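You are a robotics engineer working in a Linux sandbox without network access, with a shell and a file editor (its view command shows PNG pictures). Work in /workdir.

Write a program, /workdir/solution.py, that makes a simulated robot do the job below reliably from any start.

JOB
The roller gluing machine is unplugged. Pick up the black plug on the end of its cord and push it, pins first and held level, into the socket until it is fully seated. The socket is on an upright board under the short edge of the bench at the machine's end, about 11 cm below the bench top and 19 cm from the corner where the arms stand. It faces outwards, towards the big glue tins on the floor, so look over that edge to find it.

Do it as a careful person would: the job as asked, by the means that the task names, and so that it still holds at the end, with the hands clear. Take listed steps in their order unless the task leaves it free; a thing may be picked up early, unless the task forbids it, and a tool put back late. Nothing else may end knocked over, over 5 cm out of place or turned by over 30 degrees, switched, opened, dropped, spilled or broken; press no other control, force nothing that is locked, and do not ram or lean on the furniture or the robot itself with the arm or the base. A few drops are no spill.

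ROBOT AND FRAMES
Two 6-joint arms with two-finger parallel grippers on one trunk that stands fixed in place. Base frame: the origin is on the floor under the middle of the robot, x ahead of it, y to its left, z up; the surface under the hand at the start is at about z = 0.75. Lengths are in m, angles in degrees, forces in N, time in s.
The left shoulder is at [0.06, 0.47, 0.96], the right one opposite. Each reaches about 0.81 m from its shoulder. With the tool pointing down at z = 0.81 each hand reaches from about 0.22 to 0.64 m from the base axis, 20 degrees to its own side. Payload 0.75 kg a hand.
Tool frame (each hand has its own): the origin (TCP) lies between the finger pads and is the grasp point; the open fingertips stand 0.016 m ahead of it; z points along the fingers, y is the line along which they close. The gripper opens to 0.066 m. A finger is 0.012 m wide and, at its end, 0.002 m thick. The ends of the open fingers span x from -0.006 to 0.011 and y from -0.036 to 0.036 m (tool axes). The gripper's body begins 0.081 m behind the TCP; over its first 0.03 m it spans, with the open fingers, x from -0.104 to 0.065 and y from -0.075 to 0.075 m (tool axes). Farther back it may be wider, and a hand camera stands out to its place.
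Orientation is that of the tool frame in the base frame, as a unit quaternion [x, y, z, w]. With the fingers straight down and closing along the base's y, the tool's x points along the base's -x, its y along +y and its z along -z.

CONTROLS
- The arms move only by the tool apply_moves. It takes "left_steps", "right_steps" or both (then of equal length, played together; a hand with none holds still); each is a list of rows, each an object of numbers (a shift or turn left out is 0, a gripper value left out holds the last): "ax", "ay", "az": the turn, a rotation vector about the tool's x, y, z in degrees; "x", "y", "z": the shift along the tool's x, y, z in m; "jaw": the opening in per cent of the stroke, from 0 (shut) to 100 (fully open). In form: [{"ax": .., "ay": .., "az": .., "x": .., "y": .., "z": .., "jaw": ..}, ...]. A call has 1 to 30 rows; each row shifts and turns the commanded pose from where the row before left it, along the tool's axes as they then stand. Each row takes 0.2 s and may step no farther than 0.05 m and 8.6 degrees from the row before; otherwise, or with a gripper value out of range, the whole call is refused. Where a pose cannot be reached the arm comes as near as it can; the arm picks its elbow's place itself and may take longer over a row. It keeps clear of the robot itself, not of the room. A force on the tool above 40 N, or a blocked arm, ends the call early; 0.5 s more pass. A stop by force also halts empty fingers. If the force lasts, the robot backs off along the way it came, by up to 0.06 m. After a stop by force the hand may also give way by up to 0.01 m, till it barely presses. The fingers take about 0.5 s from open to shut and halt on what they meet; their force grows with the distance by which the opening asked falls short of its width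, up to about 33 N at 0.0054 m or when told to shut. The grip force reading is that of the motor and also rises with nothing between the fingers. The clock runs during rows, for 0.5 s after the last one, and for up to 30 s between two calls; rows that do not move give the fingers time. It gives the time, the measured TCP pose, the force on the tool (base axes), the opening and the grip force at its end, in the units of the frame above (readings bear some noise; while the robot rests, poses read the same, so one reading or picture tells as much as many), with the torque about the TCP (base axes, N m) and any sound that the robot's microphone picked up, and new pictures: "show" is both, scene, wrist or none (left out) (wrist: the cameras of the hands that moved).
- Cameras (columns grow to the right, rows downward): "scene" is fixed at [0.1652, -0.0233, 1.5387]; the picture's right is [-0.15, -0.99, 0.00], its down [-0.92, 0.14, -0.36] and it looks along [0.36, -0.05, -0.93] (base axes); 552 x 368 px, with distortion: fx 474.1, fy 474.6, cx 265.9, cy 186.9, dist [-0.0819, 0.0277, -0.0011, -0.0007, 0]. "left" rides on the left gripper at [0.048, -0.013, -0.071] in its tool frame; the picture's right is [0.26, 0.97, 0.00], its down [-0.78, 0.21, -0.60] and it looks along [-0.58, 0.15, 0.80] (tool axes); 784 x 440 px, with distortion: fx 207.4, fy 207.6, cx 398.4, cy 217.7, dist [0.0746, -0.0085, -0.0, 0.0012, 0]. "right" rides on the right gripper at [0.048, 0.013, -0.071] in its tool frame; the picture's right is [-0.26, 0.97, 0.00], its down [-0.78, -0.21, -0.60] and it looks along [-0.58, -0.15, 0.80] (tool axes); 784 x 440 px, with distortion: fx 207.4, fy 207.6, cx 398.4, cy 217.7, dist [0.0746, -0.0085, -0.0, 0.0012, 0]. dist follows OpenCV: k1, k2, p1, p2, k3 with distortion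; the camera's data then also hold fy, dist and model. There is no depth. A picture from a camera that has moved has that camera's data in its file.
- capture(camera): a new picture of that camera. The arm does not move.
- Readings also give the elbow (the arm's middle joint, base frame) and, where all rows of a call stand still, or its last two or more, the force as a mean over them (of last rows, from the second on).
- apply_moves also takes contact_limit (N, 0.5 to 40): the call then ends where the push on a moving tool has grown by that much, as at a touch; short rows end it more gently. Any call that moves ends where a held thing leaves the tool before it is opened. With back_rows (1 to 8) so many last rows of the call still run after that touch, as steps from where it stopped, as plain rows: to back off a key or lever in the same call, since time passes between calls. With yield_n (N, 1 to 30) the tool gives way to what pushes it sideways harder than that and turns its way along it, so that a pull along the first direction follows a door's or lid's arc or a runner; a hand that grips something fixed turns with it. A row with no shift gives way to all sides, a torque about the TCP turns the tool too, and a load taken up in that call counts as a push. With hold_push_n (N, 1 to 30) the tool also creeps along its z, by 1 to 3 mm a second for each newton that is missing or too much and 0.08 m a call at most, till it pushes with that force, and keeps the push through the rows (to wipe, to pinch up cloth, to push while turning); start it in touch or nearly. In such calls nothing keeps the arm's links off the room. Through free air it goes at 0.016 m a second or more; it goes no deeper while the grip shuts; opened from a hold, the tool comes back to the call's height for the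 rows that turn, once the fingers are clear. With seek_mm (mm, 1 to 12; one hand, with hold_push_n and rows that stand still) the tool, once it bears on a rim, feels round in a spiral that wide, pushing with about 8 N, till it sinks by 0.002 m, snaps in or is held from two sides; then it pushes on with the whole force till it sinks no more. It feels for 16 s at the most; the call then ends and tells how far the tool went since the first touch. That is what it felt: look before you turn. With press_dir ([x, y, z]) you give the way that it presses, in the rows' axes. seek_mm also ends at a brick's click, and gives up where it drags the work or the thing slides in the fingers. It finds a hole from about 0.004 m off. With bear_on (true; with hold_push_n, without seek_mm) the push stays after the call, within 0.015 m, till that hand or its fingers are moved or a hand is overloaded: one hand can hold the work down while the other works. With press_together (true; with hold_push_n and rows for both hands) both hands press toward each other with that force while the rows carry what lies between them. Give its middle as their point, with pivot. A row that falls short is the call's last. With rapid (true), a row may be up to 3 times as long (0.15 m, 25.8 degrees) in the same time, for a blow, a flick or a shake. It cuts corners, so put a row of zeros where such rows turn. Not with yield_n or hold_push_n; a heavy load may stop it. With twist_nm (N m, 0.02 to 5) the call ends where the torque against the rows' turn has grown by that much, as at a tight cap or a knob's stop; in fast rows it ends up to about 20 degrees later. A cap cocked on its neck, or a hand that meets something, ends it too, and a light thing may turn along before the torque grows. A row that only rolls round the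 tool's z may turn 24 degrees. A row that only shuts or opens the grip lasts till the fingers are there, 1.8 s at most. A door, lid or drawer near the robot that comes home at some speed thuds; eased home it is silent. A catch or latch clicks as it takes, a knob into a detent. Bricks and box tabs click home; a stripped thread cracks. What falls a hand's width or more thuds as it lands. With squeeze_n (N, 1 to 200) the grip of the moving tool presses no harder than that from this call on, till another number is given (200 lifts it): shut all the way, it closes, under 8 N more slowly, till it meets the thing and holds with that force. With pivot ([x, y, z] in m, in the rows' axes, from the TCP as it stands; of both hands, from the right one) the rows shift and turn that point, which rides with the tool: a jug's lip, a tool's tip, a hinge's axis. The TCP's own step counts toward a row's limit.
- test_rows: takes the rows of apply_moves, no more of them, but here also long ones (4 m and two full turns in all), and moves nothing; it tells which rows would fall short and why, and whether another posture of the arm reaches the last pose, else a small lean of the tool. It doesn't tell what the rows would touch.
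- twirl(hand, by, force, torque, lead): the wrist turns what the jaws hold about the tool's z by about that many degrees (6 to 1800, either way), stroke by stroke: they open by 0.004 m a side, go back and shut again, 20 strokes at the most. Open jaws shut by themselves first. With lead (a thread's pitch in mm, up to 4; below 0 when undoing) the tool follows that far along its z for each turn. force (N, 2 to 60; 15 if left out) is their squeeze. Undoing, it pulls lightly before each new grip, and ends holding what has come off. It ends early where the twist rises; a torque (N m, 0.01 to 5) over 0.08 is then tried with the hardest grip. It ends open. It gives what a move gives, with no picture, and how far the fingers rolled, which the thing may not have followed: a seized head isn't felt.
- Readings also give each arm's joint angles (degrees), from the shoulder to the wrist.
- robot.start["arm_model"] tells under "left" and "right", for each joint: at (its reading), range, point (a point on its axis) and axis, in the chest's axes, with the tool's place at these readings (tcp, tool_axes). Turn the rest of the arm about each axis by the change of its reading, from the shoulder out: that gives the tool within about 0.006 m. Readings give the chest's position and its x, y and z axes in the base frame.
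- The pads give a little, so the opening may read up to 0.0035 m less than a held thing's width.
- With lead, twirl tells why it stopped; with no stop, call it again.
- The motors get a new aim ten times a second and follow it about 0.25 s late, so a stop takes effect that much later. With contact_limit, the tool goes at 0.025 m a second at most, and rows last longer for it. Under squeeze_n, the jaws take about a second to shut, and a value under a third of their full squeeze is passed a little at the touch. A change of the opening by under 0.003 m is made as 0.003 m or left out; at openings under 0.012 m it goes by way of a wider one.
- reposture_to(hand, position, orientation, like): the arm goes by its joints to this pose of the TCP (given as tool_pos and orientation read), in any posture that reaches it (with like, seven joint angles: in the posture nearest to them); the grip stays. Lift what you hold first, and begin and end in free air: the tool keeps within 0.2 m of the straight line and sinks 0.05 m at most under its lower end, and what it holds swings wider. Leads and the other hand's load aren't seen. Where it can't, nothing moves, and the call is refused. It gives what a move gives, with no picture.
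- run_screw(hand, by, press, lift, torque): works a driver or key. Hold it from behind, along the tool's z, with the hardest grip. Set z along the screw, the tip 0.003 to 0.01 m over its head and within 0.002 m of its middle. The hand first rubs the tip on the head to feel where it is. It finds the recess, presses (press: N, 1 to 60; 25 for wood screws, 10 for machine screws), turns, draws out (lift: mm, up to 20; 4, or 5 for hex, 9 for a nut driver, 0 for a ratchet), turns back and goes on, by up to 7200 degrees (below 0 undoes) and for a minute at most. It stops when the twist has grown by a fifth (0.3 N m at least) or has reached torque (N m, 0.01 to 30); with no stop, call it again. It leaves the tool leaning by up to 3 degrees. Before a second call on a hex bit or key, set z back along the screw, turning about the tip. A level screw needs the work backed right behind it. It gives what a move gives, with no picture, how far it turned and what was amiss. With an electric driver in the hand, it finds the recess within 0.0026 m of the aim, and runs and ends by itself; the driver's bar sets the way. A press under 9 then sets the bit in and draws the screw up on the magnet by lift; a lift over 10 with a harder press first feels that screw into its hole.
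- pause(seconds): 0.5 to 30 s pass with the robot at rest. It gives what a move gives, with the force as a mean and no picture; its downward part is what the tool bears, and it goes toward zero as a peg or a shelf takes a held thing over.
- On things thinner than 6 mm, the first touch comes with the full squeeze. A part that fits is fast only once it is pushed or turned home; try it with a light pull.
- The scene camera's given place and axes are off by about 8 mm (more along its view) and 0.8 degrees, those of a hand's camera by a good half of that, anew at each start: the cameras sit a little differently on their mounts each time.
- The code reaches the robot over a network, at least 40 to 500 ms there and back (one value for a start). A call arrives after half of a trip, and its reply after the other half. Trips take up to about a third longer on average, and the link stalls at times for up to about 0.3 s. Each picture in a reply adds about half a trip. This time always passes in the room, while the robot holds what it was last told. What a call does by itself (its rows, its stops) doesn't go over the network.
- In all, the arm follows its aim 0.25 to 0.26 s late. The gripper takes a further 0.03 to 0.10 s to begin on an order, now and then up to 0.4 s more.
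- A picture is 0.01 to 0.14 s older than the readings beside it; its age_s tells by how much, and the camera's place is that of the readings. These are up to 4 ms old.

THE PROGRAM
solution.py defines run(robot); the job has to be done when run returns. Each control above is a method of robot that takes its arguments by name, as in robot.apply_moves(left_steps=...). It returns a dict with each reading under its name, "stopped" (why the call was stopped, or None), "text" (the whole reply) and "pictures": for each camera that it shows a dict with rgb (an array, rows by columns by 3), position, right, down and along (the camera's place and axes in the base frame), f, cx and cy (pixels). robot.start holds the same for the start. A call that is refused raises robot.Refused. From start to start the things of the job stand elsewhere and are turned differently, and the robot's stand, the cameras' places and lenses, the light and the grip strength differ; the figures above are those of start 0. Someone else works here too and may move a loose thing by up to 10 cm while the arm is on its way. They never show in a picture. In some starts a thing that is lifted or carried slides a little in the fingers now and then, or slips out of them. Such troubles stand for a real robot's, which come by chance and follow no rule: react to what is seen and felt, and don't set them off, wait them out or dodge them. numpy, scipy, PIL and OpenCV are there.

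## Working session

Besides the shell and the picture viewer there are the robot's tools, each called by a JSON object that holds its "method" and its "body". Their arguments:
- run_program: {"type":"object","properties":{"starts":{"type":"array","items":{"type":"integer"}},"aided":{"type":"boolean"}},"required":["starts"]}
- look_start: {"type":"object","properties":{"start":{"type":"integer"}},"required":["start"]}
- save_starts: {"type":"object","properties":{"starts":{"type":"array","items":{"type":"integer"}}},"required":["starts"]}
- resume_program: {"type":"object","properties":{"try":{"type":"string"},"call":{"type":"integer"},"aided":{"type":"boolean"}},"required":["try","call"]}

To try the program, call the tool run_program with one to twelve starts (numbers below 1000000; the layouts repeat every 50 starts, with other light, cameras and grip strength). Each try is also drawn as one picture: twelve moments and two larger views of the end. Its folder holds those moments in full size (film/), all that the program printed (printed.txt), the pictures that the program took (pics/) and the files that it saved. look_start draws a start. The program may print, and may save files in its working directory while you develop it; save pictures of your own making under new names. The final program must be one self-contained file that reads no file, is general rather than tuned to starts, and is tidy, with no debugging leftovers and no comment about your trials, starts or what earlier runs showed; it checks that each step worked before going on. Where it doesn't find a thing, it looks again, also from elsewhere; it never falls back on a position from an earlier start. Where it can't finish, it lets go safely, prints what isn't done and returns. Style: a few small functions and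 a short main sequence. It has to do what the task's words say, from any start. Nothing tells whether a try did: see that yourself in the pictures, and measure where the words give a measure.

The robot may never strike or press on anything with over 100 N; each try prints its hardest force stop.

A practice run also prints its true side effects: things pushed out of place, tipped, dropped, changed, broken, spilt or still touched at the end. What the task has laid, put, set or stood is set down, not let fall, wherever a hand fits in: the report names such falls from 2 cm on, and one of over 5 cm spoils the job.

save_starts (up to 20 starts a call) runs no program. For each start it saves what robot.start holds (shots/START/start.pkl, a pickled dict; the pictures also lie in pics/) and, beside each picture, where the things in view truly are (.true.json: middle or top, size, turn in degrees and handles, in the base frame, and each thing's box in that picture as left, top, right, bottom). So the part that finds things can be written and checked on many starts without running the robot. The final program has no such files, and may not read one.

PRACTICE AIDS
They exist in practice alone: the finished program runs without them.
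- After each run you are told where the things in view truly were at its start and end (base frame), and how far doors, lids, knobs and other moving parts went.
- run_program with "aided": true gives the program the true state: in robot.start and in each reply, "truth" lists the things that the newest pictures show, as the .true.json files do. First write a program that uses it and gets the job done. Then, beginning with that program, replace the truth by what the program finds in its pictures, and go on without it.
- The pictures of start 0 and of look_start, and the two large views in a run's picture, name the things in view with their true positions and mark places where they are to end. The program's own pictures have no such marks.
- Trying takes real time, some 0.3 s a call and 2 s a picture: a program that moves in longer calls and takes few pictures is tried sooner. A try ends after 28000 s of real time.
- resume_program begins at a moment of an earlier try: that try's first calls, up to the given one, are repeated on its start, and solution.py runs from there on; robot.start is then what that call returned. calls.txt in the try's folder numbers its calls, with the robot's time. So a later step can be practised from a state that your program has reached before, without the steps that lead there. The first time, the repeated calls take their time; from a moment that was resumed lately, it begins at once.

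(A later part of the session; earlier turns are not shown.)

```bash
cd /workdir && cat src/c_arm.py && cat src/z_debug.py
```

```text
# ---------------------------------------------------------------- moving

STIFFNESS = np.array([2.8, 3.2, 4.0, 1.5, 2.0, 1.0])    # N m for each degree that a joint is off its aim
SAG = np.array([0.1, 0.9, -0.15, 0, 0.25, 0])                   # degrees by which a joint rests beyond its aim
FRICTION = np.array([0.25, 1.35, 0.35, 0.35, 0.4, 0.3])   # degrees of aim that pass before a joint follows
JOINTS = [0, 1, 3, 4, 5, 6]


class Chain:
    """The kinematics of one arm."""

    def __init__(self, start, side):
        model = start["arm_model"][side]
        chest = pose(np.transpose(start["chest axes"]), start["chest position"])
        self.zero = np.array(model["at"])[JOINTS]
        self.low, self.high = np.array(model["range"])[JOINTS].T
        self.axes = unit(np.array(model["axis"])[JOINTS] @ chest[:3, :3].T)
        self.points = carry(chest, model["point"])[JOINTS]
        self.end = chest @ pose(Rotation.from_matrix(np.transpose(model["tool_axes"])).as_matrix(), model["tcp"])

    def forward(self, joints):
        """The tool's pose and the Jacobian."""
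        link, axes, points = np.eye(4), [], []
        spins = Rotation.from_rotvec(self.axes * (joints - self.zero)[:, None], degrees=True).as_matrix()
        for axis, point, spin in zip(self.axes, self.points, spins):
            axes.append(link[:3, :3] @ axis)
            points.append(carry(link, point))
            link = link @ pose(spin, point - spin @ point)
        tool = link @ self.end
        return tool, np.vstack([np.cross(axes, tool[:3, 3] - points).T, np.transpose(axes)])

    def solve(self, goal, joints):
        """The joints near the given ones that put the tool at goal, or None."""
        for _ in range(60):
            tool, jac = self.forward(joints)
            miss = np.r_[goal[:3, 3] - tool[:3, 3], Rotation.from_matrix(goal[:3, :3] @ tool[:3, :3].T).as_rotvec()]
            if np.abs(miss).max() < 1e-5:
                return joints
            step = np.degrees(np.linalg.solve(jac.T @ jac + 1e-5 * np.eye(6), jac.T @ miss))
            joints = joints + step * min(1, 20 / np.abs(step).max())
            joints[2] = max(joints[2], 3)
        return None

    def nearest(self, goal, held, joints, damping=0.1):
        """The joints near the given ones that bring what the tool holds nearest to goal, its place before its turn."""
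        def misses(trial):
            miss = between(goal, self.forward(trial)[0] @ held)
            return np.r_[3 * miss[:3] / MM, miss[3:], damping * (trial - joints)]

        low, high = self.low + 0.4, np.clip(joints, self.high - 0.4, self.high) + 1e-6
        return least_squares(misses, np.clip(joints, low, high), bounds=(low, high), xtol=1e-6).x

    def postures(self, goal):
        """All elbow-up postures for goal within the joints' ranges."""
        heading = np.degrees(np.arctan2(*(goal[:3, 3] - self.points[0])[1::-1]))
        here = np.degrees(np.arctan2(*(self.end[:3, 3] - self.points[0])[1::-1]))
        first = self.solve(goal, np.array([self.zero[0] + self.axes[0, 2] * (heading - here), 40, 70, 0, 50, 0]))
        if first is None:
            return []
        both = [first, first * (1, 1, 1, 1, -1, 1) + (0, 0, 0, 180, 0, 180)]
        both = [(joints + 180) % 360 - 180 for joints in both]
        return [joints for joints in both if np.all((self.low < joints) & (joints < self.high))]


class Trouble(Exception):
    """A step did not work."""


def insist(worked, otherwise):
    if not worked:
        raise Trouble(otherwise)


class Arm(Chain):
    """One arm: moves planned in its joints, with their friction allowed for, and its hand's camera."""

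    def __init__(self, robot, side):
        super().__init__(robot.start, side)
        self.robot, self.side = robot, side
        self.lead = np.array([FRICTION, -FRICTION]) - SAG
        self.mount, self.mount_score = None, 0
        self.held = None
        self.note(robot.start)
        self.sent = self.joints

    def note(self, reply):
        self.reply = reply
        self.tool = pose(Rotation.from_quat(reply[self.side + "_orientation"]).as_matrix(), reply[self.side + "_tool_pos"])
        self.width = reply[self.side + "_width"]
        angles = np.array(reply[self.side + "_joint angles"], float)[JOINTS]
        joints = self.solve(self.tool, angles)
        self.joints = angles if joints is None else joints

    def drive(self, aims, jaw=None, rest=0, stride=0.04, **options):
        """Leads the joints' aims straight to new ones; tells whether the move ran to its end."""
        aims = np.clip(aims, self.low + 0.05, self.high - 0.05)
        for count in itertools.count(1):
            path = [self.forward(joints)[0] for joints in np.linspace(self.sent, aims, count + 1)]
            steps = np.array([between(a, b) for a, b in zip(path, path[1:])])
            if np.all(np.linalg.norm(steps.reshape(-1, 2, 3), axis=2) < (stride, 7.5)):
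                break
        rows = [dict(zip(("x", "y", "z", "ax", "ay", "az"), map(float, step))) for step in steps] + [{}] * rest
        if jaw is not None:
            rows[0]["jaw"] = jaw
        for part in np.array_split(rows, (len(rows) + 29) // 30):
            self.note(self.robot.apply_moves(**{self.side + "_steps": list(part)}, **options))
            if self.reply["stopped"] or "out of reach" in self.reply["text"]:
                self.sent = self.joints
                return False
        self.sent = aims
        return True

    def reach(self, joints, **options):
        """One move to these joints, aiming past them by what each joint is known to lag."""
        before, miss = self.joints, joints - self.joints
        done = self.drive(np.where(np.abs(miss) < 0.08, self.sent, joints + np.where(miss > 0, *self.lead)), **options)
        lag = np.clip(self.sent - self.joints, -2 * FRICTION - SAG, 2 * FRICTION - SAG)
        for lead, way in zip(self.lead, (1, -1)) if done else ():
            learnt = np.where(way * (self.joints - before) > 0.1, (lead + lag) / 2, way * np.maximum(way * lead, way * lag))
            lead[:] = np.where(way * miss > 0.08, learnt, lead)
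        return done

    def go(self, goal, held=np.eye(4), near=None, within=1.0, damping=0.1, **options):
        """Moves what the tool holds to goal and, given a tolerance (m), corrects it till it rests that near."""
        joints = self.nearest(goal, held, self.joints if near is None else np.array(near, float), damping)
        for _ in range(5):
            if not self.reach(joints, **options):
                return False
            if np.linalg.norm(between(self.tool, self.forward(joints)[0])[:3]) < within:
                break
        return True

    def press(self, goal, held, force):
        """Aims the joints so that what the tool holds, held up short of goal, pushes with the force (N, base axes)."""
        joints = self.nearest(goal, held, self.joints, 0.5)
        tool, jac = self.forward(joints)
        torques = jac.T @ np.r_[force, np.cross(tool[:3, :3] @ held[:3, 3], force)]
        onward = self.nearest(shift(*0.005 * unit(force)) @ goal, held, joints, 0.5) - joints
        return self.drive(joints + np.where(onward > -0.02, *self.lead) + torques / STIFFNESS, rest=2)

    def relax(self):
        return self.drive(self.joints - SAG, rest=1)

    def grip(self, jaw):
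        self.drive(self.sent, jaw=jaw, rest=2)
        self.held = None

    def look(self, calibrate=False):
        """A picture from the hand. The open fingertips in it can show how the camera really sits on the hand."""
        self.drive(self.sent, show="wrist")
        view = View(self.reply["pictures"][self.side])
        if calibrate:
            score, seen = view.find(finger_shape(self.width, -20), self.tool, 0.016, (0.3, 0.3, 0.3))
            if score > self.mount_score:
                self.mount, self.mount_score = inv(seen) @ view.place, score
        if self.mount is not None:
            view.place = self.tool @ self.mount
        view.hidden = view.cover([carry(self.tool, part) for part in fingers(self.width, 16, -60)], 3)
        return view


# ======== DEBUG (not part of the final program)
import pickle, sys, time, traceback
np.set_printoptions(precision=1, suppress=True, linewidth=220)
_F = open('debug.txt', 'w')
def _p(*a): print(*a, file=_F, flush=True)
LOG = []; STATE = dict(calls=0, truth={}, n=0, t=0)
def _ypr(T): return np.round(Rotation.from_matrix(T[:3,:3]).as_euler('ZXY',degrees=True),1)
def _tr():
    t = STATE['truth'].get('roller gluing machine plug')
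    return '' if t is None else f"T{np.round(np.array(t['centre'])*1000)} y{t['yaw']} t{t['tilt']}"
def _depth():
    t, s = STATE['truth'].get('roller gluing machine plug'), STATE['truth'].get('socket')
    return '' if not (t and s) else f"T{(t['centre'][1]-s['centre'][1])*1000-33:.0f}/{t['tilt']}"
def _checkpoint(arm, *more):
    pickle.dump(dict(call=STATE['calls'], arm={k: v for k, v in vars(arm).items() if k not in ('robot', 'reply')}, more=more), open(f"ckpt{STATE['calls']}.pkl", 'wb'))
class _Spy:
    def __init__(s, robot):
        s._r = robot; s.start = robot.start; s.Refused = robot.Refused; s._see(robot.start)
    def _see(s, r):
        STATE['t'] = r.get('time_s') or STATE['t']
        for t in r.get('truth') or []: STATE['truth'][t['name']] = t
    def __getattr__(s, name):
        def f(**k):
            r = getattr(s._r, name)(**k); STATE['calls'] += 1; s._see(r); STATE['reply'] = r
            if r['stopped'] or 'out of reach' in r['text'] or r.get('heard'):
                _p('  !!', STATE['calls'], _who(), r['stopped'], r.get('heard'), [l[:150] for l in r['text'].split('\n') if 'reach' in l])
            return r
        return f
def _who():
    return '>'.join(f.name for f in traceback.extract_stack() if f.filename == traceback.extract_stack()[-1].filename and f.name not in ('run','_run','f','_who','_find','_drive','_look','<listcomp>','<genexpr>'))
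_find0, _drive0, _look0, _run = View.find, Arm.drive, Arm.look, run
def _find(self, shape, guess, *a, **k):
    t0 = time.process_time(); score, at = _find0(self, shape, guess, *a, **k)
    name = 'socket' if shape[0][0] is SOCKET[0][0] else 'plug' if shape[0][0] is BODY else 'tips'
    d = between(guess, at) * ([1000] * 3 + [1] * 3)
    _p(f"c{STATE['calls']} t{STATE['t']:.0f} #{len(LOG)} {_who()} {name} {score:.2f} at {at[:3,3]*1000} {_ypr(at)} d {d} ({time.process_time()-t0:.1f}s)", _tr() if name == 'plug' else '')
    LOG.append(dict(name=name, who=_who(), picture=self._pic, place=self.place.copy(), hidden=np.packbits(self.hidden > 0), shape=shape, guess=guess, args=(a, k), at=at, score=score, call=STATE['calls'], truth=dict(STATE['truth']), reply={k: v for k, v in STATE['reply'].items() if k != 'pictures'}))
    return score, at
_init0 = View.__init__
def _init(self, picture, *a): _init0(self, picture, *a); self._pic = picture
def _drive(self, aims, **k):
    ok = _drive0(self, aims, **k); r = self.reply
    if k.get("show") is None: _p(f"  c{STATE['calls']} {_who()} {self.side} p{self.tool[:3,3]*1000} q{self.joints} lag{self.sent-self.joints} w{self.width*1000:.1f} F{np.array(r.get(self.side+'_mean force') or r[self.side+'_force'])}", k or '')
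    return ok
View.find, Arm.drive, View.__init__ = _find, _drive, _init
def run(robot):
    try: _run(_Spy(robot))
    except Exception: _p(traceback.format_exc()); print(traceback.format_exc()[-300:])
    pickle.dump(LOG, open('log.pkl', 'wb'))
```

```bash
cd /workdir && cat src/a_geometry.py src/b_vision.py
```

```text
import itertools

import cv2
import numpy as np
from scipy.optimize import least_squares
from scipy.spatial.transform import Rotation

MM = 0.001


# ---------------------------------------------------------------- poses (4 x 4 matrices)

def pose(axes=np.eye(3), origin=(0, 0, 0)):
    return np.vstack([np.column_stack([axes, origin]), [0, 0, 0, 1]])


def shift(x=0, y=0, z=0):
    return pose(origin=(x, y, z))


def turn(x=0, y=0, z=0):
    return pose(Rotation.from_rotvec((x, y, z), degrees=True).as_matrix())


def aim(z, x):
    """The turn whose z axis is z and whose x axis is nearest to x."""
    z, y = unit(z), unit(np.cross(z, x))
    return pose(np.column_stack([np.cross(y, z), y, z]))


def unit(v):
    return np.asarray(v) / (np.linalg.norm(v, axis=-1, keepdims=True) + 1e-12)


def inv(a):
    return np.linalg.inv(a)


def carry(a, points):
    return np.asarray(points) @ a[:3, :3].T + a[:3, 3]


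def between(a, b):
    """The shift and the turn (degrees) that lead from a to b, in a's axes."""
    d = inv(a) @ b
    return np.r_[d[:3, 3], Rotation.from_matrix(d[:3, :3]).as_rotvec(degrees=True)]


def moved(a, by):
    return a @ shift(*by[:3]) @ turn(*by[3:])


def heading(a):
    return np.degrees(np.arctan2(a[1, 0], a[0, 0]))


# ---------------------------------------------------------------- shapes (convex parts, as points)

def rounded(corners, radius):
    k = np.arange(150) + 0.5
    z, angle = 1 - k / 75, 2.39996 * k
    ball = np.column_stack([np.sqrt(1 - z * z) * np.cos(angle), np.sqrt(1 - z * z) * np.sin(angle), z])
    return (np.array(corners, float)[:, None] + radius * ball).reshape(-1, 3) * MM


def block(x, y, z, radius):
    return rounded(list(itertools.product(*[(a + radius, b - radius) for a, b in (x, y, z)])), radius)


def ring(centre, radius, axis):
    angle = np.linspace(0, 2 * np.pi, 24, endpoint=False)
    circle = radius * np.column_stack([np.cos(angle), np.sin(angle), 0 * angle])
    return (np.roll(circle, axis + 1, 1) + centre) * MM


def fingers(width, front, back):
    """The two wedges of a gripper between two depths (mm) along the tool's z."""
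    tip, root = np.array([-2.2, 7.9, 0.35, 2.0]), np.array([-17.7, 17.6, 4.35, 20.4])
    cuts = [(tip + (root - tip) * (16 - z) / 46, z) for z in (front, back)]
    return [np.array([(x, side * (width / 2 / MM + y), z) for cut, z in cuts for x in cut[:2] for y in cut[2:]]) * MM
            for side in (1, -1)]


def finger_shape(width, back):
    """The fingers' outline from their tips to a depth (mm) along the tool's z."""
    return [(part, 1) for part in fingers(width, 16, back)] + [(part, None) for part in fingers(width, back + 1, -60)]


# A shape lists its parts with a weight for their outlines: above 0 for a dark part, below 0 for a bright one,
# None for a part that only hides others.
# The plug's origin is the middle of its body, its pins point along -z and its cord along -y.
# The socket's origin is the middle of its face, and its z points out of the face.
BODY = block((-18, 18), (-20, 20), (-12, 12), 6)
BOOT = np.vstack([ring((0, y, 0), 5.5, 1) for y in (-18, -35.5)])
PINS = [rounded([(x, 0, -12), (x, 0, -28.7)], 2.3) for x in (-9.5, 9.5)]
PLUG = [(BODY, 1), (BOOT, 1)]
SOCKET = [(block((-42, 42), (-42, 42), (-9.5, 0), 3), -0.5)] + [(ring((x, 0, 0.4), 2.65, 2), 3) for x in (-9.5, 9.5)]
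PIN_TIPS = shift(z=-0.031)
HAND = block((-110, 75), (-85, 85), (-230, 20), 5)
HAND_CORNERS = np.array([(x, side * y, z) for side in (1, -1) for x, y, z in
                         ((22, 75, -81), (-22, 75, -81), (65, 25, -67), (-104, 25, -95))]) * MM
BENCH = 0.75


# ---------------------------------------------------------------- seeing

def best(fits):
    return max(fits, key=lambda fit: fit[0], default=(0, None))


class View:
    """A picture, the camera that took it, and the fitting of outlines to its edges."""

    def __init__(self, picture, place=None):
        axes = np.column_stack([picture[k] for k in ("right", "down", "along")])
        self.place = pose(axes, picture["position"]) if place is None else place
        self.lens = np.array([[picture["f"], 0, picture["cx"]], [0, picture["fy"], picture["cy"]], [0, 0, 1]])
        self.dist = np.array(picture["dist"], float)
        self.rgb = np.asarray(picture["rgb"], np.float32)
        self.grey = self.rgb @ np.float32([0.45, 0.45, 0.1])
        self.level = cv2.GaussianBlur(self.grey, (0, 0), 5) + 15
        self.size = np.array(self.grey.shape[::-1])
        self.hidden = np.zeros(self.grey.shape, np.uint8)

    def pixels(self, points):
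        p = carry(inv(self.place), points)
        xy = p[:, :2] / np.maximum(p[:, 2:], 0.2 * np.linalg.norm(p, axis=1, keepdims=True))
        r2 = np.minimum((xy * xy).sum(1, keepdims=True), 4)
        xy = xy * (1 + self.dist[0] * r2 + self.dist[1] * r2 * r2) + r2 * self.dist[3:1:-1] \
            + 2 * xy * (xy @ self.dist[3:1:-1])[:, None]
        return xy * self.lens.diagonal()[:2] + self.lens[:2, 2]

    def rays(self, pixels):
        xy = cv2.undistortPoints(np.float64(pixels).reshape(-1, 1, 2), self.lens, self.dist)[:, 0]
        return np.column_stack([xy, np.ones(len(xy))]) @ self.place[:3, :3].T

    def cover(self, parts, margin=0):
        mask = np.zeros(self.grey.shape, np.uint8)
        for part in parts:
            hull = np.int32(np.round(cv2.convexHull(np.float32(self.pixels(part)))))
            cv2.fillConvexPoly(mask, hull, 1)
            if margin:
                cv2.polylines(mask, [hull], True, 1, 2 * margin)
        return mask

    def outline(self, shape, at):
        """Points on the shape's outline (own frame), their outward normals in the picture, and their signs."""
        found, hulls = [], []
        for part, sign in shape:
            uv = self.pixels(carry(at, part))
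            k = cv2.convexHull(np.float32(uv), returnPoints=False)[:, 0]
            hulls.append(uv[k])
            if sign is not None:
                k = np.r_[k, k[0]]
                run = np.r_[0, np.cumsum(np.linalg.norm(np.diff(uv[k], axis=0), axis=1))]
                s = np.arange(0, run[-1], 2.0)
                on, ahead, behind = (np.column_stack([np.interp((s + d) % run[-1], run, c)
                                                      for c in np.column_stack([uv[k], part[k]]).T])
                                     for d in (0, 1, -1))
                normal = unit((ahead - behind)[:, 1::-1] * (1, -1))
                found.append(np.column_stack([on, normal, np.full(len(s), sign), np.full(len(s), len(hulls) - 1)]))
        found = np.vstack(found)
        found = found[np.all((found[:, :2] > 3) & (found[:, :2] < self.size - 4), axis=1)]
        for i, hull in enumerate(hulls):
            sides = unit((np.roll(hull, -1, 0) - hull)[:, ::-1] * (1, -1))
            outside = (found[:, :2] @ sides.T - (hull * sides).sum(1)).max(1) > 1.5
            found = found[outside | (found[:, 8] == i) | (found[:, 7] * (shape[i][1] or 0) < 0)]
        found = found[self.hidden[np.int32(found[:, 1]), np.int32(found[:, 0])] == 0]
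        return found[:, 2:5], found[:, 5:7], found[:, 7]

    def slopes(self, blur):
        soft = cv2.GaussianBlur(self.grey, (0, 0), blur)
        return np.dstack(np.gradient(soft)[::-1]) * (blur + 0.7) / self.level[..., None]

    @staticmethod
    def edges(slopes, uv, normal, sign):
        """How strongly the picture brightens outwards (sign 1), darkens (-1) or does either (0) at uv[point, k]."""
        rise = (cv2.remap(slopes, np.float32(uv), None, cv2.INTER_LINEAR) * normal[:, None]).sum(2)
        return rise * np.sign(sign)[:, None]

    def search(self, shape, guesses, reach, keep=4):
        """Slides each guess across the picture by up to reach pixels; gives the best poses."""
        slopes, ranked = self.slopes(1.8), []
        steps = np.array(list(itertools.product(np.arange(-reach, reach + 1, 2.0), repeat=2)))
        for at in guesses:
            points, normal, sign = (a[::2] for a in self.outline(shape, at))
            if len(points) > 8:
                uv = self.pixels(carry(at, points))[:, None] + steps
                score = np.abs(sign) @ np.tanh(self.edges(slopes, uv, normal, sign) / 0.15) / (np.abs(sign).sum() + 8)
                here = self.pixels([at[:3, 3]])[0]
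                rays = unit(self.rays([here, here + steps[score.argmax()]]))
                slide = (rays[1] - rays[0]) * np.linalg.norm(at[:3, 3] - self.place[:3, 3])
                ranked.append((score.max(), shift(*slide) @ at))
        return [at for _, at in sorted(ranked, key=lambda r: -r[0])[:keep]]

    def fit(self, shape, at, prior, doubt, widths=(3, 3, 2, 2, 1.5, 1.5, 1, 1)):
        """Draws the outline on to the edges, held to prior with the doubt (m, degrees); gives a score and the pose."""
        slopes, across = self.slopes(0.7), np.arange(-8, 8.1, 0.25)
        stiffness, tiny = np.diag(1 / np.square(doubt)), np.array([1e-5] * 3 + [1e-2] * 3)
        for width in widths:
            points, normal, sign = self.outline(shape, at)
            if len(points) < 10:
                return 0, at
            uv = self.pixels(carry(at, points))
            edge = np.maximum(self.edges(slopes, uv[:, None] + across[:, None] * normal[:, None], normal, sign), 0)
            peak = np.zeros_like(edge)
            peak[:, 1:-1] = np.tanh(edge[:, 1:-1] / 0.12) ** 2 * (edge[:, 1:-1] > edge[:, :-2]) * (edge[:, 1:-1] >= edge[:, 2:])
            jac = np.column_stack([((self.pixels(carry(moved(at, d), points)) - uv) * normal).sum(1)
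                                   for d in np.diag(tiny)]) / tiny
            step = np.zeros(6)
            for _ in range(4):
                like = peak * np.exp(-0.5 * ((across - (jac @ step)[:, None]) / width) ** 2)
                like *= np.abs(sign)[:, None] / (like.sum(1, keepdims=True) + 0.25)
                weight = like.sum(1)[:, None] / (4 * width ** 2)
                step = np.linalg.solve(jac.T @ (weight * jac) + stiffness,
                                       jac.T @ (like @ across) / (4 * width ** 2) + stiffness @ between(at, prior))
            at = moved(at, step)
        agree = (np.sqrt(peak) * np.exp(-0.5 * (across - (jac @ step)[:, None]) ** 2)).max(1)
        return np.abs(sign) @ agree / (np.abs(sign).sum() + 10), at

    def find(self, shape, guess, spread, doubt, turns=(np.eye(4),)):
        """The best fit within spread (m) of the guess, tried with each of the turns: its score and its pose."""
        sight = guess[:3, 3] - self.place[:3, 3]
        far = np.linalg.norm(sight)
        depths = 0.03 * np.arange(-int(spread / far / 0.03), int(spread / far / 0.03) + 1)
        guesses = [shift(*sight * depth) @ guess @ other for depth in depths for other in turns]
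        starts = self.search(shape, guesses, 2 * np.ceil(0.6 * spread / far * self.lens[0, 0]), keep=6)
        return best([(0, guess)] + [self.fit(shape, at, at, [spread] * 3 + list(doubt)) for at in starts])

    def from_above(self, low, high, level):
        """A map of the level plane between two corners, 2 mm a pixel: its points and how wood-like each looks."""
        x, y = np.meshgrid(np.arange(low[0], high[0], 2 * MM), np.arange(low[1], high[1], 2 * MM))
        points = np.dstack([x, y, np.full(x.shape, level)])
        uv = np.float32(self.pixels(points.reshape(-1, 3)).reshape(*x.shape, 2))
        logs = np.log(cv2.GaussianBlur(self.rgb, (0, 0), 0.8) + 12)
        woody = np.minimum(logs[..., 1], np.log(180)) + 2 * (logs[..., 0] - logs[..., 2])
        woody[self.hidden > 0] = np.nan
        return points, cv2.remap(np.float32(woody), uv, None, cv2.INTER_NEAREST, borderValue=np.nan)


def dark_spots(view):
    """Places on the bench where a dark, plug-sized thing has bare wood round it, the likeliest first."""
    points, woody = view.from_above((0.15, -0.5), (0.75, 0.22), BENCH + 0.025)

    def round_about(radius):
        angles = np.linspace(0, 2 * np.pi, 24, endpoint=False)
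        steps = np.int32(np.round(radius * np.column_stack([np.cos(angles), np.sin(angles)])))
        return np.sort([np.roll(woody, step, (0, 1)) for step in steps], axis=0)

    score = np.nan_to_num(round_about(21)[7] - np.maximum(round_about(6)[20], round_about(2)[20]))
    score[np.isnan(round_about(21)[17])] = 0
    score = cv2.GaussianBlur(score, (0, 0), 2)
    peaks = (score == cv2.dilate(score, np.ones((31, 31)))) & (score > 0.15)
    return points[peaks][np.argsort(-score[peaks])]


def clutter_round(view, spot):
    """Marks what differs from the bare wood round a spot on the bench."""
    logs = np.log(cv2.medianBlur(np.uint8(view.rgb), 13) + 12.0)
    logs -= np.median(logs[view.cover([spot + ring((0, 0, 0), 60, 2)]) > 0], axis=0)
    differs = (np.abs(logs).max(2) > 0.5) | (np.ptp(logs, axis=2) > 0.14)
    differs[view.cover([spot + ring((0, 0, 0), 40, 2)]) > 0] = False
    return cv2.dilate(np.uint8(differs), np.ones((21, 21)))
```

```bash
cd /workdir && cat dev/brief.sh; ls runs | tail -8; dev/brief.sh 024_start9 press_home | cut -c1-260 | head -90
```

```text
#!/bin/sh
# arm lines, tips and stops from a given step on, one line a call
for d in runs/$1*; do echo "== $d"
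sed -n "/$2/,/${3:-NOTHING}/p" $d/debug.txt | python -c "
import sys,re
out=''
for l in sys.stdin:
    l=re.sub(r' +',' ',l.strip()).replace('[ ','[').replace(' ]',']')
    m=re.match(r'c\d+ t\d+ #(\d+) \S+ (\w+) ([\d.]+) .*s\) ?(.*)',l)
    if m: out+=f' {m[2][0]}{m[3][1:]}'+(f'#{m[1]} {m[4]}' if m[2]=='plug' and '$V' else ''); continue
    m=re.match(r'(c\d+) (\w+)\S*?(\w*) (left|right) p(\[.*?\]) q(\[.*?\]) lag(\[.*?\]) w(\S+) F(\[.*?\])',l)
    if m: out+=f'\n{m[1]} {m[2][:6]} {m[3]} q{m[6]} '+(f'L{m[7]} ' if '$L' else '')+f'w{m[8]} F'+str([round(float(x)) for x in m[9][1:-1].split()]).replace(',',''); continue
    out+=(' ' if l[:4] in ('tips','fing','forc') else '\n')+l[:150]
print(out)
"; done
023_start3
023_start4
023_start5
023_start9
024_start2
024_start3
024_start4
024_start9
== runs/024_start9

c63 press_ relax q[44.9 69.8 57.8 28.4 12.8 -39.4] w9.7 F[-12 7 2]
c64 press_ grip q[44.4 69.7 57.9 28.4 12.7 -39.1] w29.4 F[-9 8 2]
c65 press_ reach q[42.8 61.1 71.3 29.5 11.9 -41.9] w29.6 F[14 -10 -15]
c66 press_ reach q[44.4 66. 71.6 -0.8 -2.3 -61.] w65.7 F[3 -4 5] s.71 tips 0.76 [-0. 1.1 -14.4 -0.8 0.7 1.5] T-7/92
c68 press_ reach q[45.4 69.1 68.2 4.2 -0.9 -66.] w65.7 F[-13 13 10] s.79 tips 0.81 [0.3 0.3 -9.4 -1.4 0.5 1.2] T-7/92
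c70 press_ grip q[45.5 69.1 68.2 -3.1 -0.9 -59.] w0.0 F[-7 7 8]
c71 press_ reach q[46. 69.2 67.5 -9.2 -0.5 -51.] w0.0 F[-12 13 9]
c72 press_ reach q[46.1 69.3 66.8 -1. -0.1 -59.2] w0.0 F[-13 13 9]
c73 press_ reach q[45.9 69.3 66.6 -0.3 -0.4 -61.2] w0.0 F[-11 11 12]
c74 press_ reach q[45.9 69.5 66.7 2.4 -0.4 -63.3] w0.0 F[1 -2 4] finger [-3.6 -8. 40.7 3.8 -3.3 -0.4]
c75 press_ press q[46.5 69.7 66.3 -0.5 -0.2 -59.9] w0.0 F[-13 16 10] finger 6 [-7.4 -7.8 35.1 3.5 -3.1 -0.1]
c76 press_ press q[46.6 69.8 65.5 -4.2 0.7 -56.2] w0.0 F[-14 22 11] finger 12 [-6.2 -9.5 33. 3.6 -3. -0.1]
c77 press_ press q[47. 69.9 65.3 -4.8 0.6 -55.3] w0.0 F[-13 24 11] finger 17 [-8.3 -10.8 29. 3.3 -2.8 -0.1]
!! 78 press_home>push>press>drive stopped in row 3 (left hand): the force on the tool passed its limit at 40 N (the readings are from after the stop);
c78 press_ press q[46.9 70. 64.9 -4. 0.8 -55.7] w0.0 F[-19 35 12] finger 22 [-6.4 -11.6 28.7 3.1 -3.2 0.]
c79 press_ relax q[46.9 70. 64.9 7. 0.8 -66.7] w0.0 F[6 -8 -6]
c80 press_ reach q[45.6 64.5 73.8 -4.4 -1.5 -56.5] w0.0 F[13 -15 -14]
c81 press_ grip q[45.6 64.5 73.8 -2.6 -1.4 -58.3] w66.0 F[13 -15 -14] s.75 tips 0.81 [0.2 0.4 -15.8 -0.3 -0.4 0.9] T-14/90
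c83 press_ reach q[45.8 68.9 67.4 -12.8 -0.6 -49.] w66.0 F[-12 14 11] s.76 tips 0.76 [-0.2 0.4 -15.7 0. 0.2 0.9] T-14/90
c85 press_ grip q[45.9 69. 67.3 -11.8 -0.7 -50.3] w0.0 F[-10 12 10]
c86 press_ reach q[46.3 69.1 66.7 2.7 -0.3 -63.6] w0.0 F[-11 14 9]
c87 press_ reach q[46.3 69.1 66.1 -1.3 0.5 -58.8] w0.0 F[-12 15 10]
c88 press_ reach q[46.3 69.1 66.5 10.6 -0.3 -71.4] w0.0 F[4 -4 4]
c89 press_ reach q[46.4 69.1 66.7 -2.5 -0.5 -58.8] w0.0 F[-8 10 7]
c90 press_ reach q[46.3 69.1 66.5 -3.3 -0.1 -58.] w0.0 F[-10 12 10] finger [-5.1 -13.2 35. 3.5 -2.6 -0.5]
c91 press_ press q[47. 69.1 66.4 -4.4 -0.1 -56.9] w0.0 F[-9 12 10] finger 6 [-9.4 -14.7 28.5 3.4 -1.9 -0.8]
c92 press_ press q[47.1 69.4 65.9 -4. 0.1 -57.1] w0.0 F[-15 26 11] finger 12 [-9.6 -13.9 27.4 3.4 -1.8 -0.7]
c93 press_ press q[47.2 69.5 65.7 -21.8 0.3 -38.8] w0.0 F[-12 27 11] finger 17 [-9.8 -13. 27.1 3.2 -2.3 -0.4]
c94 press_ press q[47. 69.5 65.8 -2.3 -0.2 -58.4] w0.0 F[-6 26 8] finger 22 [-8.8 -13.8 27.3 2.9 -2.3 -0.7]
c95 press_ press q[47. 69.5 65.9 -29.8 -0.2 -30.8] w0.0 F[-7 27 6] finger 27 [-8.9 -13.8 27.3 2.9 -2.3 -0.5]
c96 press_ press q[46.9 69.5 65.9 -10.9 -0.7 -49.5] w0.0 F[-6 36 6] finger 32 [-6.9 -15. 27.7 2.4 -2.6 -0.8]
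!! 97 press_home>push>press>drive stopped in row 2 (left hand): the force on the tool passed its limit at 40 N (the readings are from after the stop);
c97 press_ press q[46.8 69.4 65.8 -20.6 -0.6 -39.9] w0.0 F[1 -1 0] finger 38 [-6. -15.8 28.4 2.4 -2.6 -0.8]
c98 press_ relax q[46.7 69.3 66. -15. -0.9 -45.4] w0.0 F[3 -9 -6]
c99 press_ reach q[45.3 64.1 74.6 -15.2 -2.9 -47.1] w0.0 F[8 -16 -15]
c100 press_ grip q[45.3 63.9 74.9 -15.1 -3.2 -47.6] w65.8 F[8 -15 -15] s.73 tips 0.8 [0.2 0.4 -17. -0.3 0. 0.8] T-14/91
c102 press_ reach q[45.8 68.7 67.6 -18.5 -0.9 -42.2] w65.8 F[-10 15 10] s.75 tips 0.75 [0. 0.5 -17.2 0.1 0.2 0.8] T-14/91
c104 press_ grip q[45.8 68.9 67.1 -24.6 -0.2 -36.2] w0.0 F[-9 14 10]
c105 press_ reach q[46.4 69. 66.4 -28.5 -0.2 -31.2] w0.0 F[-9 14 11]
c106 press_ reach q[46.4 69.1 66.3 -28.9 -0.2 -30.7] w0.0 F[-9 14 11]
c107 press_ reach q[46.4 69.1 66.3 -3.3 -0.2 -56.9] w0.0 F[-5 7 8]
c108 press_ reach q[46.3 69.2 66.4 -27.5 -0.2 -33.7] w0.0 F[-2 3 7]
c109 press_ reach q[46.3 69.2 66.4 -8.4 -0.1 -51.9] w0.0 F[-2 2 5] finger [-4.3 -13.3 34.1 3.9 -3.1 -0.1]
c110 press_ press q[47.1 69.2 66.3 -15.1 -0.1 -46.3] w0.0 F[-8 14 9] finger 6 [-9.4 -14.5 27.3 4.3 -1.6 -0.8]
c111 press_ press q[47.1 69.7 65.7 -9.2 0.2 -52.1] w0.0 F[-11 27 12] finger 12 [-9.3 -12.1 26.4 4.3 -1.7 -0.7]
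c112 press_ press q[47.1 69.9 65.2 -6.4 0.4 -54.6] w0.0 F[-11 32 12] finger 17 [-8.2 -11.6 26.2 4.2 -1.9 -0.6]
c113 press_ press q[47.1 70. 65.1 -21. 0.4 -40.1] w0.0 F[-9 29 8] finger 22 [-8.1 -11.5 25.9 4.3 -1.9 -0.7]
c114 press_ press q[46.9 70. 65.2 -4.8 -0.5 -56.3] w0.0 F[-8 32 9] finger 27 [-5.1 -13.3 26.3 3.6 -2.1 -1.2]
!! 115 press_home>push>press>drive stopped in row 2 (left hand): the force on the tool passed its limit at 40 N (the readings are from after the stop)
c115 press_ press q[46.8 69.9 65.1 -8.8 -0.5 -51.9] w0.0 F[-1 3 1] finger 32 [-4.1 -14.8 26.2 3.4 -2.3 -1.1]
c116 press_ relax q[46.7 69.9 65.2 -13.6 -0.5 -47.2] w0.0 F[4 -6 -8]
c117 press_ reach q[45.6 65.1 73. -10.6 -1.9 -51.] w0.0 F[10 -16 -15]
c118 press_ grip q[45.5 65. 73.1 -13.5 -2. -48.] w66.0 F[10 -16 -14] s.75 tips 0.8 [0.3 0.5 -17.5 -0.2 -0.2 0.7] T-15/90
c120 press_ reach q[45.9 68.9 67.3 -23.7 -0.6 -38.4] w66.0 F[-8 15 10] s.76 tips 0.74 [-0. 0.5 -17. 0.3 0.1 0.9] T-15/90
c122 press_ grip q[45.9 69. 67.1 -10. -0.1 -52.1] w0.0 F[-7 12 10]
c123 press_ reach q[46.5 69.3 65.9 -1.7 0.3 -59.4] w0.0 F[-9 16 10]
c124 press_ reach q[46.4 69.3 65.9 -16.5 0.4 -45.] w0.0 F[1 -5 4]
c125 press_ reach q[46.3 69.3 66.6 -11.3 -0.2 -49.5] w0.0 F[2 -5 3] finger [-5.8 -10.6 35.5 3.7 -3. -0.3]
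c126 press_ press q[46.9 69.3 66.5 -9. -0.1 -52.1] w0.0 F[-8 13 8] finger 6 [-9.8 -11.6 30.1 3.9 -2.2 -0.5]
c127 press_ press q[47.2 69.7 65.8 7.3 0.2 -68.4] w0.0 F[-9 22 11] finger 12 [-10.7 -11.3 26.4 3.8 -2. -0.5]
c128 press_ press q[47.2 69.6 65.8 7.3 0.3 -67.9] w0.0 F[-5 20 6] finger 17 [-11.2 -11.1 26.3 3.6 -2.3 -0.1]
!! 129 press_home>push>press>drive stopped in row 3 (left hand): the force on the tool passed its limit at 40 N (the readings are from after the stop)
c129 press_ press q[47.2 69.7 65.4 -5.8 1. -54.7] w0.0 F[-11 35 11] finger 22 [-10.3 -10.9 27. 3.9 -2.4 0.1]
c130 press_ relax q[47.2 69.7 65.5 -11.8 1. -48.5] w0.0 F[5 -10 -7]
c131 press_ reach q[45.9 64.7 73.6 -13.5 -0.8 -47.9] w0.0 F[9 -16 -15]
c132 press_ grip q[45.9 64.6 73.7 0. -0.8 -61.] w66.0 F[11 -15 -14] s.77 tips 0.8 [0.3 0.3 -17.7 -0.2 -0.2 0.6] T-15/90
c134 press_ reach q[45.9 69.1 67.1 5. -0.5 -65.2] w66.0 F[-10 15 10] s.76 tips 0.75 [-0. 0.2 -17.4 0.5 0. 0.6] T-15/90
c136 press_ grip q[45.8 69.1 67.1 -15.4 -0.4 -44.8] w0.0 F[-4 5 8]
c137 press_ reach q[46.3 69.3 66.1 -1.1 0.4 -59.] w0.0 F[-11 15 10]
c138 press_ reach q[46.4 69.3 66.3 -15.7 -0.2 -43.6] w0.0 F[4 -5 2]
c139 press_ reach q[46.4 69.3 66.4 -12.4 -0.4 -48.2] w0.0 F[0 0 3]
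c140 press_ reach q[46.4 69.3 66.5 10.4 -0.2 -69.9] w0.0 F[1 -1 2]
c141 press_ reach q[46.4 69.3 66.5 -10.6 0.1 -49.6] w0.0 F[-2 1 5] finger [-6.4 -11.5 34.4 4.4 -2.9 0.]
c142 press_ press q[47.1 69.3 66.3 -3.7 0.1 -56.6] w0.0 F[-7 10 9] finger 6 [-10.6 -13.2 27.8 4.3 -2.2 -0.2]
c143 press_ press q[47.3 69.3 66.2 -5.8 -0.1 -54.1] w0.0 F[-12 25 12] finger 12 [-11.1 -14. 25.5 3.9 -2.3 -0.1]
!! 144 press_home>push>press>drive stopped in row 3 (left hand): the force on the tool passed its limit at 40 N (the readings are from after the stop)
c144 press_ press q[47.2 69.3 66.1 -5.8 0. -54.1] w0.0 F[-13 31 12] finger 17 [-10. -14.9 25.7 3.8 -2.3 -0.2]
c145 press_ relax q[47.1 69.3 66.1 -28.7 -0.2 -31.2] w0.0 F[5 -7 -6]
c146 press_ reach q[45.7 64.7 73.9 -16.8 -1.8 -44.4] w0.0 F[8 -16 -14]
c147 press_ grip q[45.7 64.6 74.1 -19.1 -1.9 -42.3] w65.8 F[8 -15 -15] s.77 tips 0.81 [0.2 0.3 -17.2 -0.4 -0.1 0.8] T-15/90
c149 go reach q[43.4 44.2 97.2 -23.7 -2.3 -39.4] w65.8 F[8 -10 -12]
```

```bash
cd /workdir && V=1 dev/brief.sh 024_start4 "find_plug" "hand_over" | cut -c1-230 | head -70
```

```text
== runs/024_start4
 p.76#4 T[511. -56. 771.] y-125.0 t1
c5 fetch_ reach q[35.5 65.6 14. 20.6 98.1 -105.2] w66.0 F[-9 -6 1] t.77 p.44#6 T[511. -56. 771.] y-125.0 t1 p.83#7 T[511. -56. 771.] y-125.0 t1 p.47#8 T[511. -56. 771.] y-125.0 t1
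grip [2.2 9.7 9.1] [-0.1 -0.2 -1.] [36.9 61.7 41.2 16.2 71.3 72.1] [46.4 45.2 65. 9.5 64.8 117.7]
!! 7 fetch_and_start>pick_up>go>reach>drive stopped in row 24 (right hand): the force on the tool passed its limit at 40 N (the readings are from afte
c7 fetch_ reach q[36.8 59.2 28.2 15.7 87.1 55.6] w66.0 F[-24 -17 -4]
!! 8 fetch_and_start>pick_up>go>reach>drive stopped in row 3 (right hand): the force on the tool passed its limit at 40 N (the readings are from after
c8 fetch_ reach q[36.8 58.8 37.7 16. 78.1 70.9] w66.0 F[-20 -14 -4]
TROUBLE the right hand met something
c9 fetch_ grip q[36.8 58.9 36.9 16. 78.6 70.9] w66.0 F[-23 -17 -3]
c10 fetch_ reach q[35.3 54. 36. 16.3 83.2 70.2] w66.0 F[33 24 2]
c11 fetch_ reach q[35.3 53.8 33.8 16.2 85.3 70.6] w66.0 F[28 18 2]
!! 12 fetch_and_start>clear_hands>reach>drive stopped in row 2 (right hand): the force on the tool passed its limit at 40 N (the readings are from aft
c12 fetch_ reach q[35.3 52.8 34.6 15.8 85.1 70.5] w66.0 F[-30 -21 -6]
c13 fetch_ reach q[15.5 57.3 93.2 87. 69.4 66.7] w66.0 F[2 -1 -1] t.61 s.78 s.78 s.78 p.31#13 T[511. -56. 771.] y-125.0 t1
c16 fetch_ reach q[48.3 40.2 44.3 -0.4 95.5 48.6] w66.0 F[25 26 8] t.83 p.42#15 T[511. -56. 771.] y-125.0 t1 p.74#16 T[511. -56. 771.] y-125.0 t1 p.44#17 T[511. -56. 771.] y-125.0 t1
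c18 fetch_ reach q[39.6 56. 35.2 8.4 83.6 78.1] w66.0 F[-26 -22 -2] t.89 p.79#19 T[511. -56. 771.] y-125.0 t1 p.37#20 T[511. -56. 771.] y-125.0 t1 p.55#21 T[511. -56. 771.] y-125.0 t1
grip [4.4 7. 9.4] [-0.3 0. -1.] [43.2 50.6 64.5 -4.9 45.8 84.8] [49.7 49.7 55.6 0. 74.7 124.7]
c20 fetch_ reach q[43.3 43.1 58.9 -3.9 59.3 83.8] w66.0 F[23 21 0]
c21 fetch_ reach q[43.3 46.5 63.7 -4.7 51.2 84.3] w66.0 F[5 4 6] t.90 p.79#23 T[511. -56. 771.] y-125.0 t1
c23 fetch_ reach q[40.2 50.8 60.9 4.8 52.7 79.9] w66.0 F[-21 -17 2] t.87 p.81#25 T[511. -56. 771.] y-125.0 t1
c25 fetch_ reach q[38.8 52.9 59.9 9.1 52.5 76.3] w66.0 F[-20 -15 3]
c26 fetch_ reach q[38.7 53.2 59.2 9.6 52.6 76.] w66.0 F[-15 -12 3]
c27 fetch_ reach q[38.7 52.7 59. 9. 52.5 76.] w66.0 F[20 16 -6]
c28 fetch_ reach q[38.6 52.9 59.4 9.5 52.2 76.2] w66.0 F[5 4 5]
c29 fetch_ grip q[38.6 53.1 59.4 9.5 52.3 76.2] w38.3 F[-4 -3 4]
TROUBLE the plug was not gripped
c30 fetch_ grip q[38.6 53.1 59.5 9.5 52.3 76.2] w66.0 F[-6 -3 4]
c31 fetch_ reach q[37.8 46.8 62.3 9.2 56.2 76.2] w66.0 F[21 18 -6]
c32 fetch_ reach q[37.7 38.9 60.3 8.9 63.1 77.3] w66.0 F[-2 -2 -8]
c33 fetch_ reach q[3.7 -16.4 118.8 0.8 77. 3.6] w66.0 F[14 2 2]
c34 fetch_ reach q[15.4 57.2 93.3 87.1 69.6 66.2] w66.0 F[6 -3 -2] t.62 s.79 s.79 s.79 p.76#30 T[509. -58. 771.] y-128.0 t1
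c37 fetch_ reach q[38.4 55. 34.8 11.6 85.8 76.1] w66.0 F[-26 -22 -3] t.90 p.81#32 T[509. -58. 771.] y-128.0 t1 p.33#33 T[509. -58. 771.] y-128.0 t1 p.52#34 T[509. -58. 771.] y-128.0 t1
grip [2.2 9.7 9.1] [-0.1 -0.2 -1.] [37.5 61.3 42.3 13.9 70.8 77.5] [46.4 45.2 65. 9.5 64.8 117.7]
c39 fetch_ reach q[38. 57. 32.8 13. 84.9 81.3] w66.0 F[-23 -18 -1]
c40 fetch_ reach q[37.8 58.7 38.4 13.8 77.3 79.5] w66.0 F[6 6 6] t.88 p.82#36 T[509. -58. 771.] y-128.0 t1
c42 fetch_ reach q[37.5 60.2 40.3 12.5 73.7 78.8] w66.0 F[8 7 5] t.92 p.81#38 T[509. -58. 771.] y-128.0 t1
c44 fetch_ reach q[37.4 61.2 41.2 12.3 71.2 78.6] w66.0 F[7 6 5]
c45 fetch_ reach q[37.4 61.2 41.2 12.2 71.1 78.6] w66.0 F[8 7 -2]
c46 fetch_ reach q[37.4 61.2 41.3 12.2 71. 78.6] w66.0 F[11 9 -3]
c47 fetch_ reach q[37.4 61.2 41.3 12.2 71. 78.6] w66.0 F[11 9 -3]
c48 fetch_ reach q[37.4 61.3 41.9 12.7 70.4 78.2] w66.0 F[29 23 -2]
c49 fetch_ grip q[37.4 61.3 41.8 12.6 70.6 78.2] w36.6 F[28 23 0]
c50 fetch_ reach q[37.2 60.5 39.6 12.4 74.8 79.1] w36.6 F[-4 -1 -10]
c51 fetch_ reach q[46.4 45.2 65.2 9. 64.6 117.8] w36.6 F[20 20 -5]
```

```bash
cd /workdir && cat dev/grips.py; cat dev/show.py; cat dev/tools.py | head -60; ls dev
```

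```text
exec(open('dev/hand.py').read().split("if __name__")[0]); exec(open('src/d_job.py').read()); exec(open('/tmp/grip.py').read())
np.set_printoptions(precision=0); import time
Rh=hand('right',0.033); L=hand('left',0.014); R=hand('right',0.018); I=[]
for s in range(30):
    T={}
    for f in glob.glob(f'shots/{s}/pics/*.true.json'):
        d=json.load(open(f)); d=d if isinstance(d,list) else d.get('things',d)
        for t in d: T[t['name']]=t
    st=pickle.load(open(f'shots/{s}/start.pkl','rb')); right=Chain(st,'right'); p=T['roller gluing machine plug']
    k=np.array(T['wooden mallet']['centre'][:2])-(0.264,-0.314) if 'wooden mallet' in T else np.array([.48,.048])
    tilt=-45 if p['tilt']>40 else p['tilt']; plug=shift(*p['centre'])@turn(z=p['yaw'])@turn(x=tilt)@shift(z=0.0095)
    meeting=shift(k[0]-0.06,k[1]-0.09,0.82)@HAND_OVER; scene=View(st['pictures']['scene']); t0=time.time()
    cost,grip,take,give,info=choose_grip(right,plug,meeting,scene)
    P=carry(plug@grip,Rh[0]); dr=np.linalg.norm(P[:,:2]-k-(0.123,-0.236),axis=1)-0.039; dz=P[:,2]-0.87
    print(s,round(cost),info,take,give,'mallet',round(1000*np.where((dr>0)&(dz>0),np.hypot(dr,dz),np.maximum(dr,dz)).min()),'hands',clear(L,boot_grip(),R,body_grip(info[0],0,info[2]),0.02)[0],clear(L,boot_grip(42,40),R,body_grip(info[0],0,info[2]),0.02)[0],round(time.time()-t0,1))
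    if s in (4,29,7,5,23,26,16,12):
        c=clutter_round(scene,plug[:3,3]); im=np.ascontiguousarray(scene.rgb[...,::-1].astype('u1')); im[c>0,2]=255
        for u in scene.pixels(carry(plug@grip,HAND_CORNERS)): cv2.circle(im,tuple(int(a) for a in u),2,(0,255,0),-1)
        I.append(im)
mont(I,4,w=480)
exec(open('dev/tools.py').read())
def load(run):
    run=glob.glob(f'runs/{run}*')[0]; return pickle.load(open(run+'/log.pkl','rb'))
def view(e):
    v=View(e['picture'],e['place']); v.hidden=np.unpackbits(e['hidden'])[:v.grey.size].reshape(v.grey.shape); return v
def tile(e,label,W=390,r=None):
    v=view(e); far=np.linalg.norm(e['at'][:3,3]-v.place[:3,3]); r=r or {'plug':0.05,'socket':0.075,'tips':0.06}[e['name']]
    h=r/far*v.lens[0,0]; items=[(e['shape'],e['at'],(0,255,0))]
    if e['name']=='plug': items.append(([(p,1) for p in PINS]+[(BODY,None)],e['at'],(0,0,255)))
    return draw(v,items,half=(h,h*0.8),k=W/2/h,text=f"{label} {e['who'].split('>')[0]} {e['score']:.2f}")
if __name__=='__main__':
    I=[]
    for a in sys.argv[2:]:
        run,_,sel=a.partition(':'); L=load(run)
        idx=[i for i,e in enumerate(L) if (not sel and e['name']!='tips') or any(s and (s==str(i) or s==str(i-len(L)) or (not s.lstrip('-').isdigit() and s in e['who'] and e['name']!='tips')) for s in sel.split(','))]
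        I+=[tile(L[i],f'{run[-3:]}#{i}',1950//int(sys.argv[1])) for i in idx]
    mont(I,int(sys.argv[1]),w=1950//int(sys.argv[1]))
import glob,json,pickle,sys
exec(open('src/a_geometry.py').read()); exec(open('src/b_vision.py').read())
sys.path.insert(0,'dev'); from mont import mont
np.set_printoptions(precision=4,suppress=True,linewidth=200)
def tool(r,h): return pose(Rotation.from_quat(r[h+'_orientation']).as_matrix(),r[h+'_tool_pos'])
def truth(r,name='roller gluing machine plug'):
    for t in r.get('truth') or []:
        if t['name']==name: return t
def draw(v,items,centre=None,half=(70,55),k=4,text='',gamma=0.7):
    """items: (shape,at,hidden,colour)"""
    if centre is None: centre=v.pixels([items[0][1][:3,3]])[0]
    M=np.float32([[k,0,k*(half[0]-centre[0])],[0,k,k*(half[1]-centre[1])]])
    im=cv2.warpAffine(v.rgb[...,::-1],M,(int(2*half[0]*k),int(2*half[1]*k)),flags=cv2.INTER_CUBIC)
    im=np.ascontiguousarray((255*(np.clip(im,0,255)/255)**gamma).astype('u1'))
    for shape,at,col in items:
        P,n,s=v.outline(shape,at)
        if len(P):
            for u in v.pixels(carry(at,P))@M[:,:2].T+M[:,2]: cv2.circle(im,(int(round(u[0]*8)),int(round(u[1]*8))),6,col,-1,cv2.LINE_AA,3)
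    cv2.putText(im,text,(4,14),0,0.45,(0,255,255),1); return im
def ypr(T):
    return np.round(Rotation.from_matrix(T[:3,:3]).as_euler('ZXY',degrees=True),1)
exec(open('src/c_arm.py').read())
arm.py
base.py
brief.sh
crop.py
depth.py
e10.py
e11.py
e12.py
e13.py
e2.py
e3.py
e4.py
e5.py
e6.py
e7.py
e8.py
e9.py
geom.py
grips.py
hand.py
hsearch.py
kin.py
mont.py
mounts.pkl
reach.py
reach2.py
reach3.py
shapefit.py
show.py
stiff.py
tools.py
zoom.py
```

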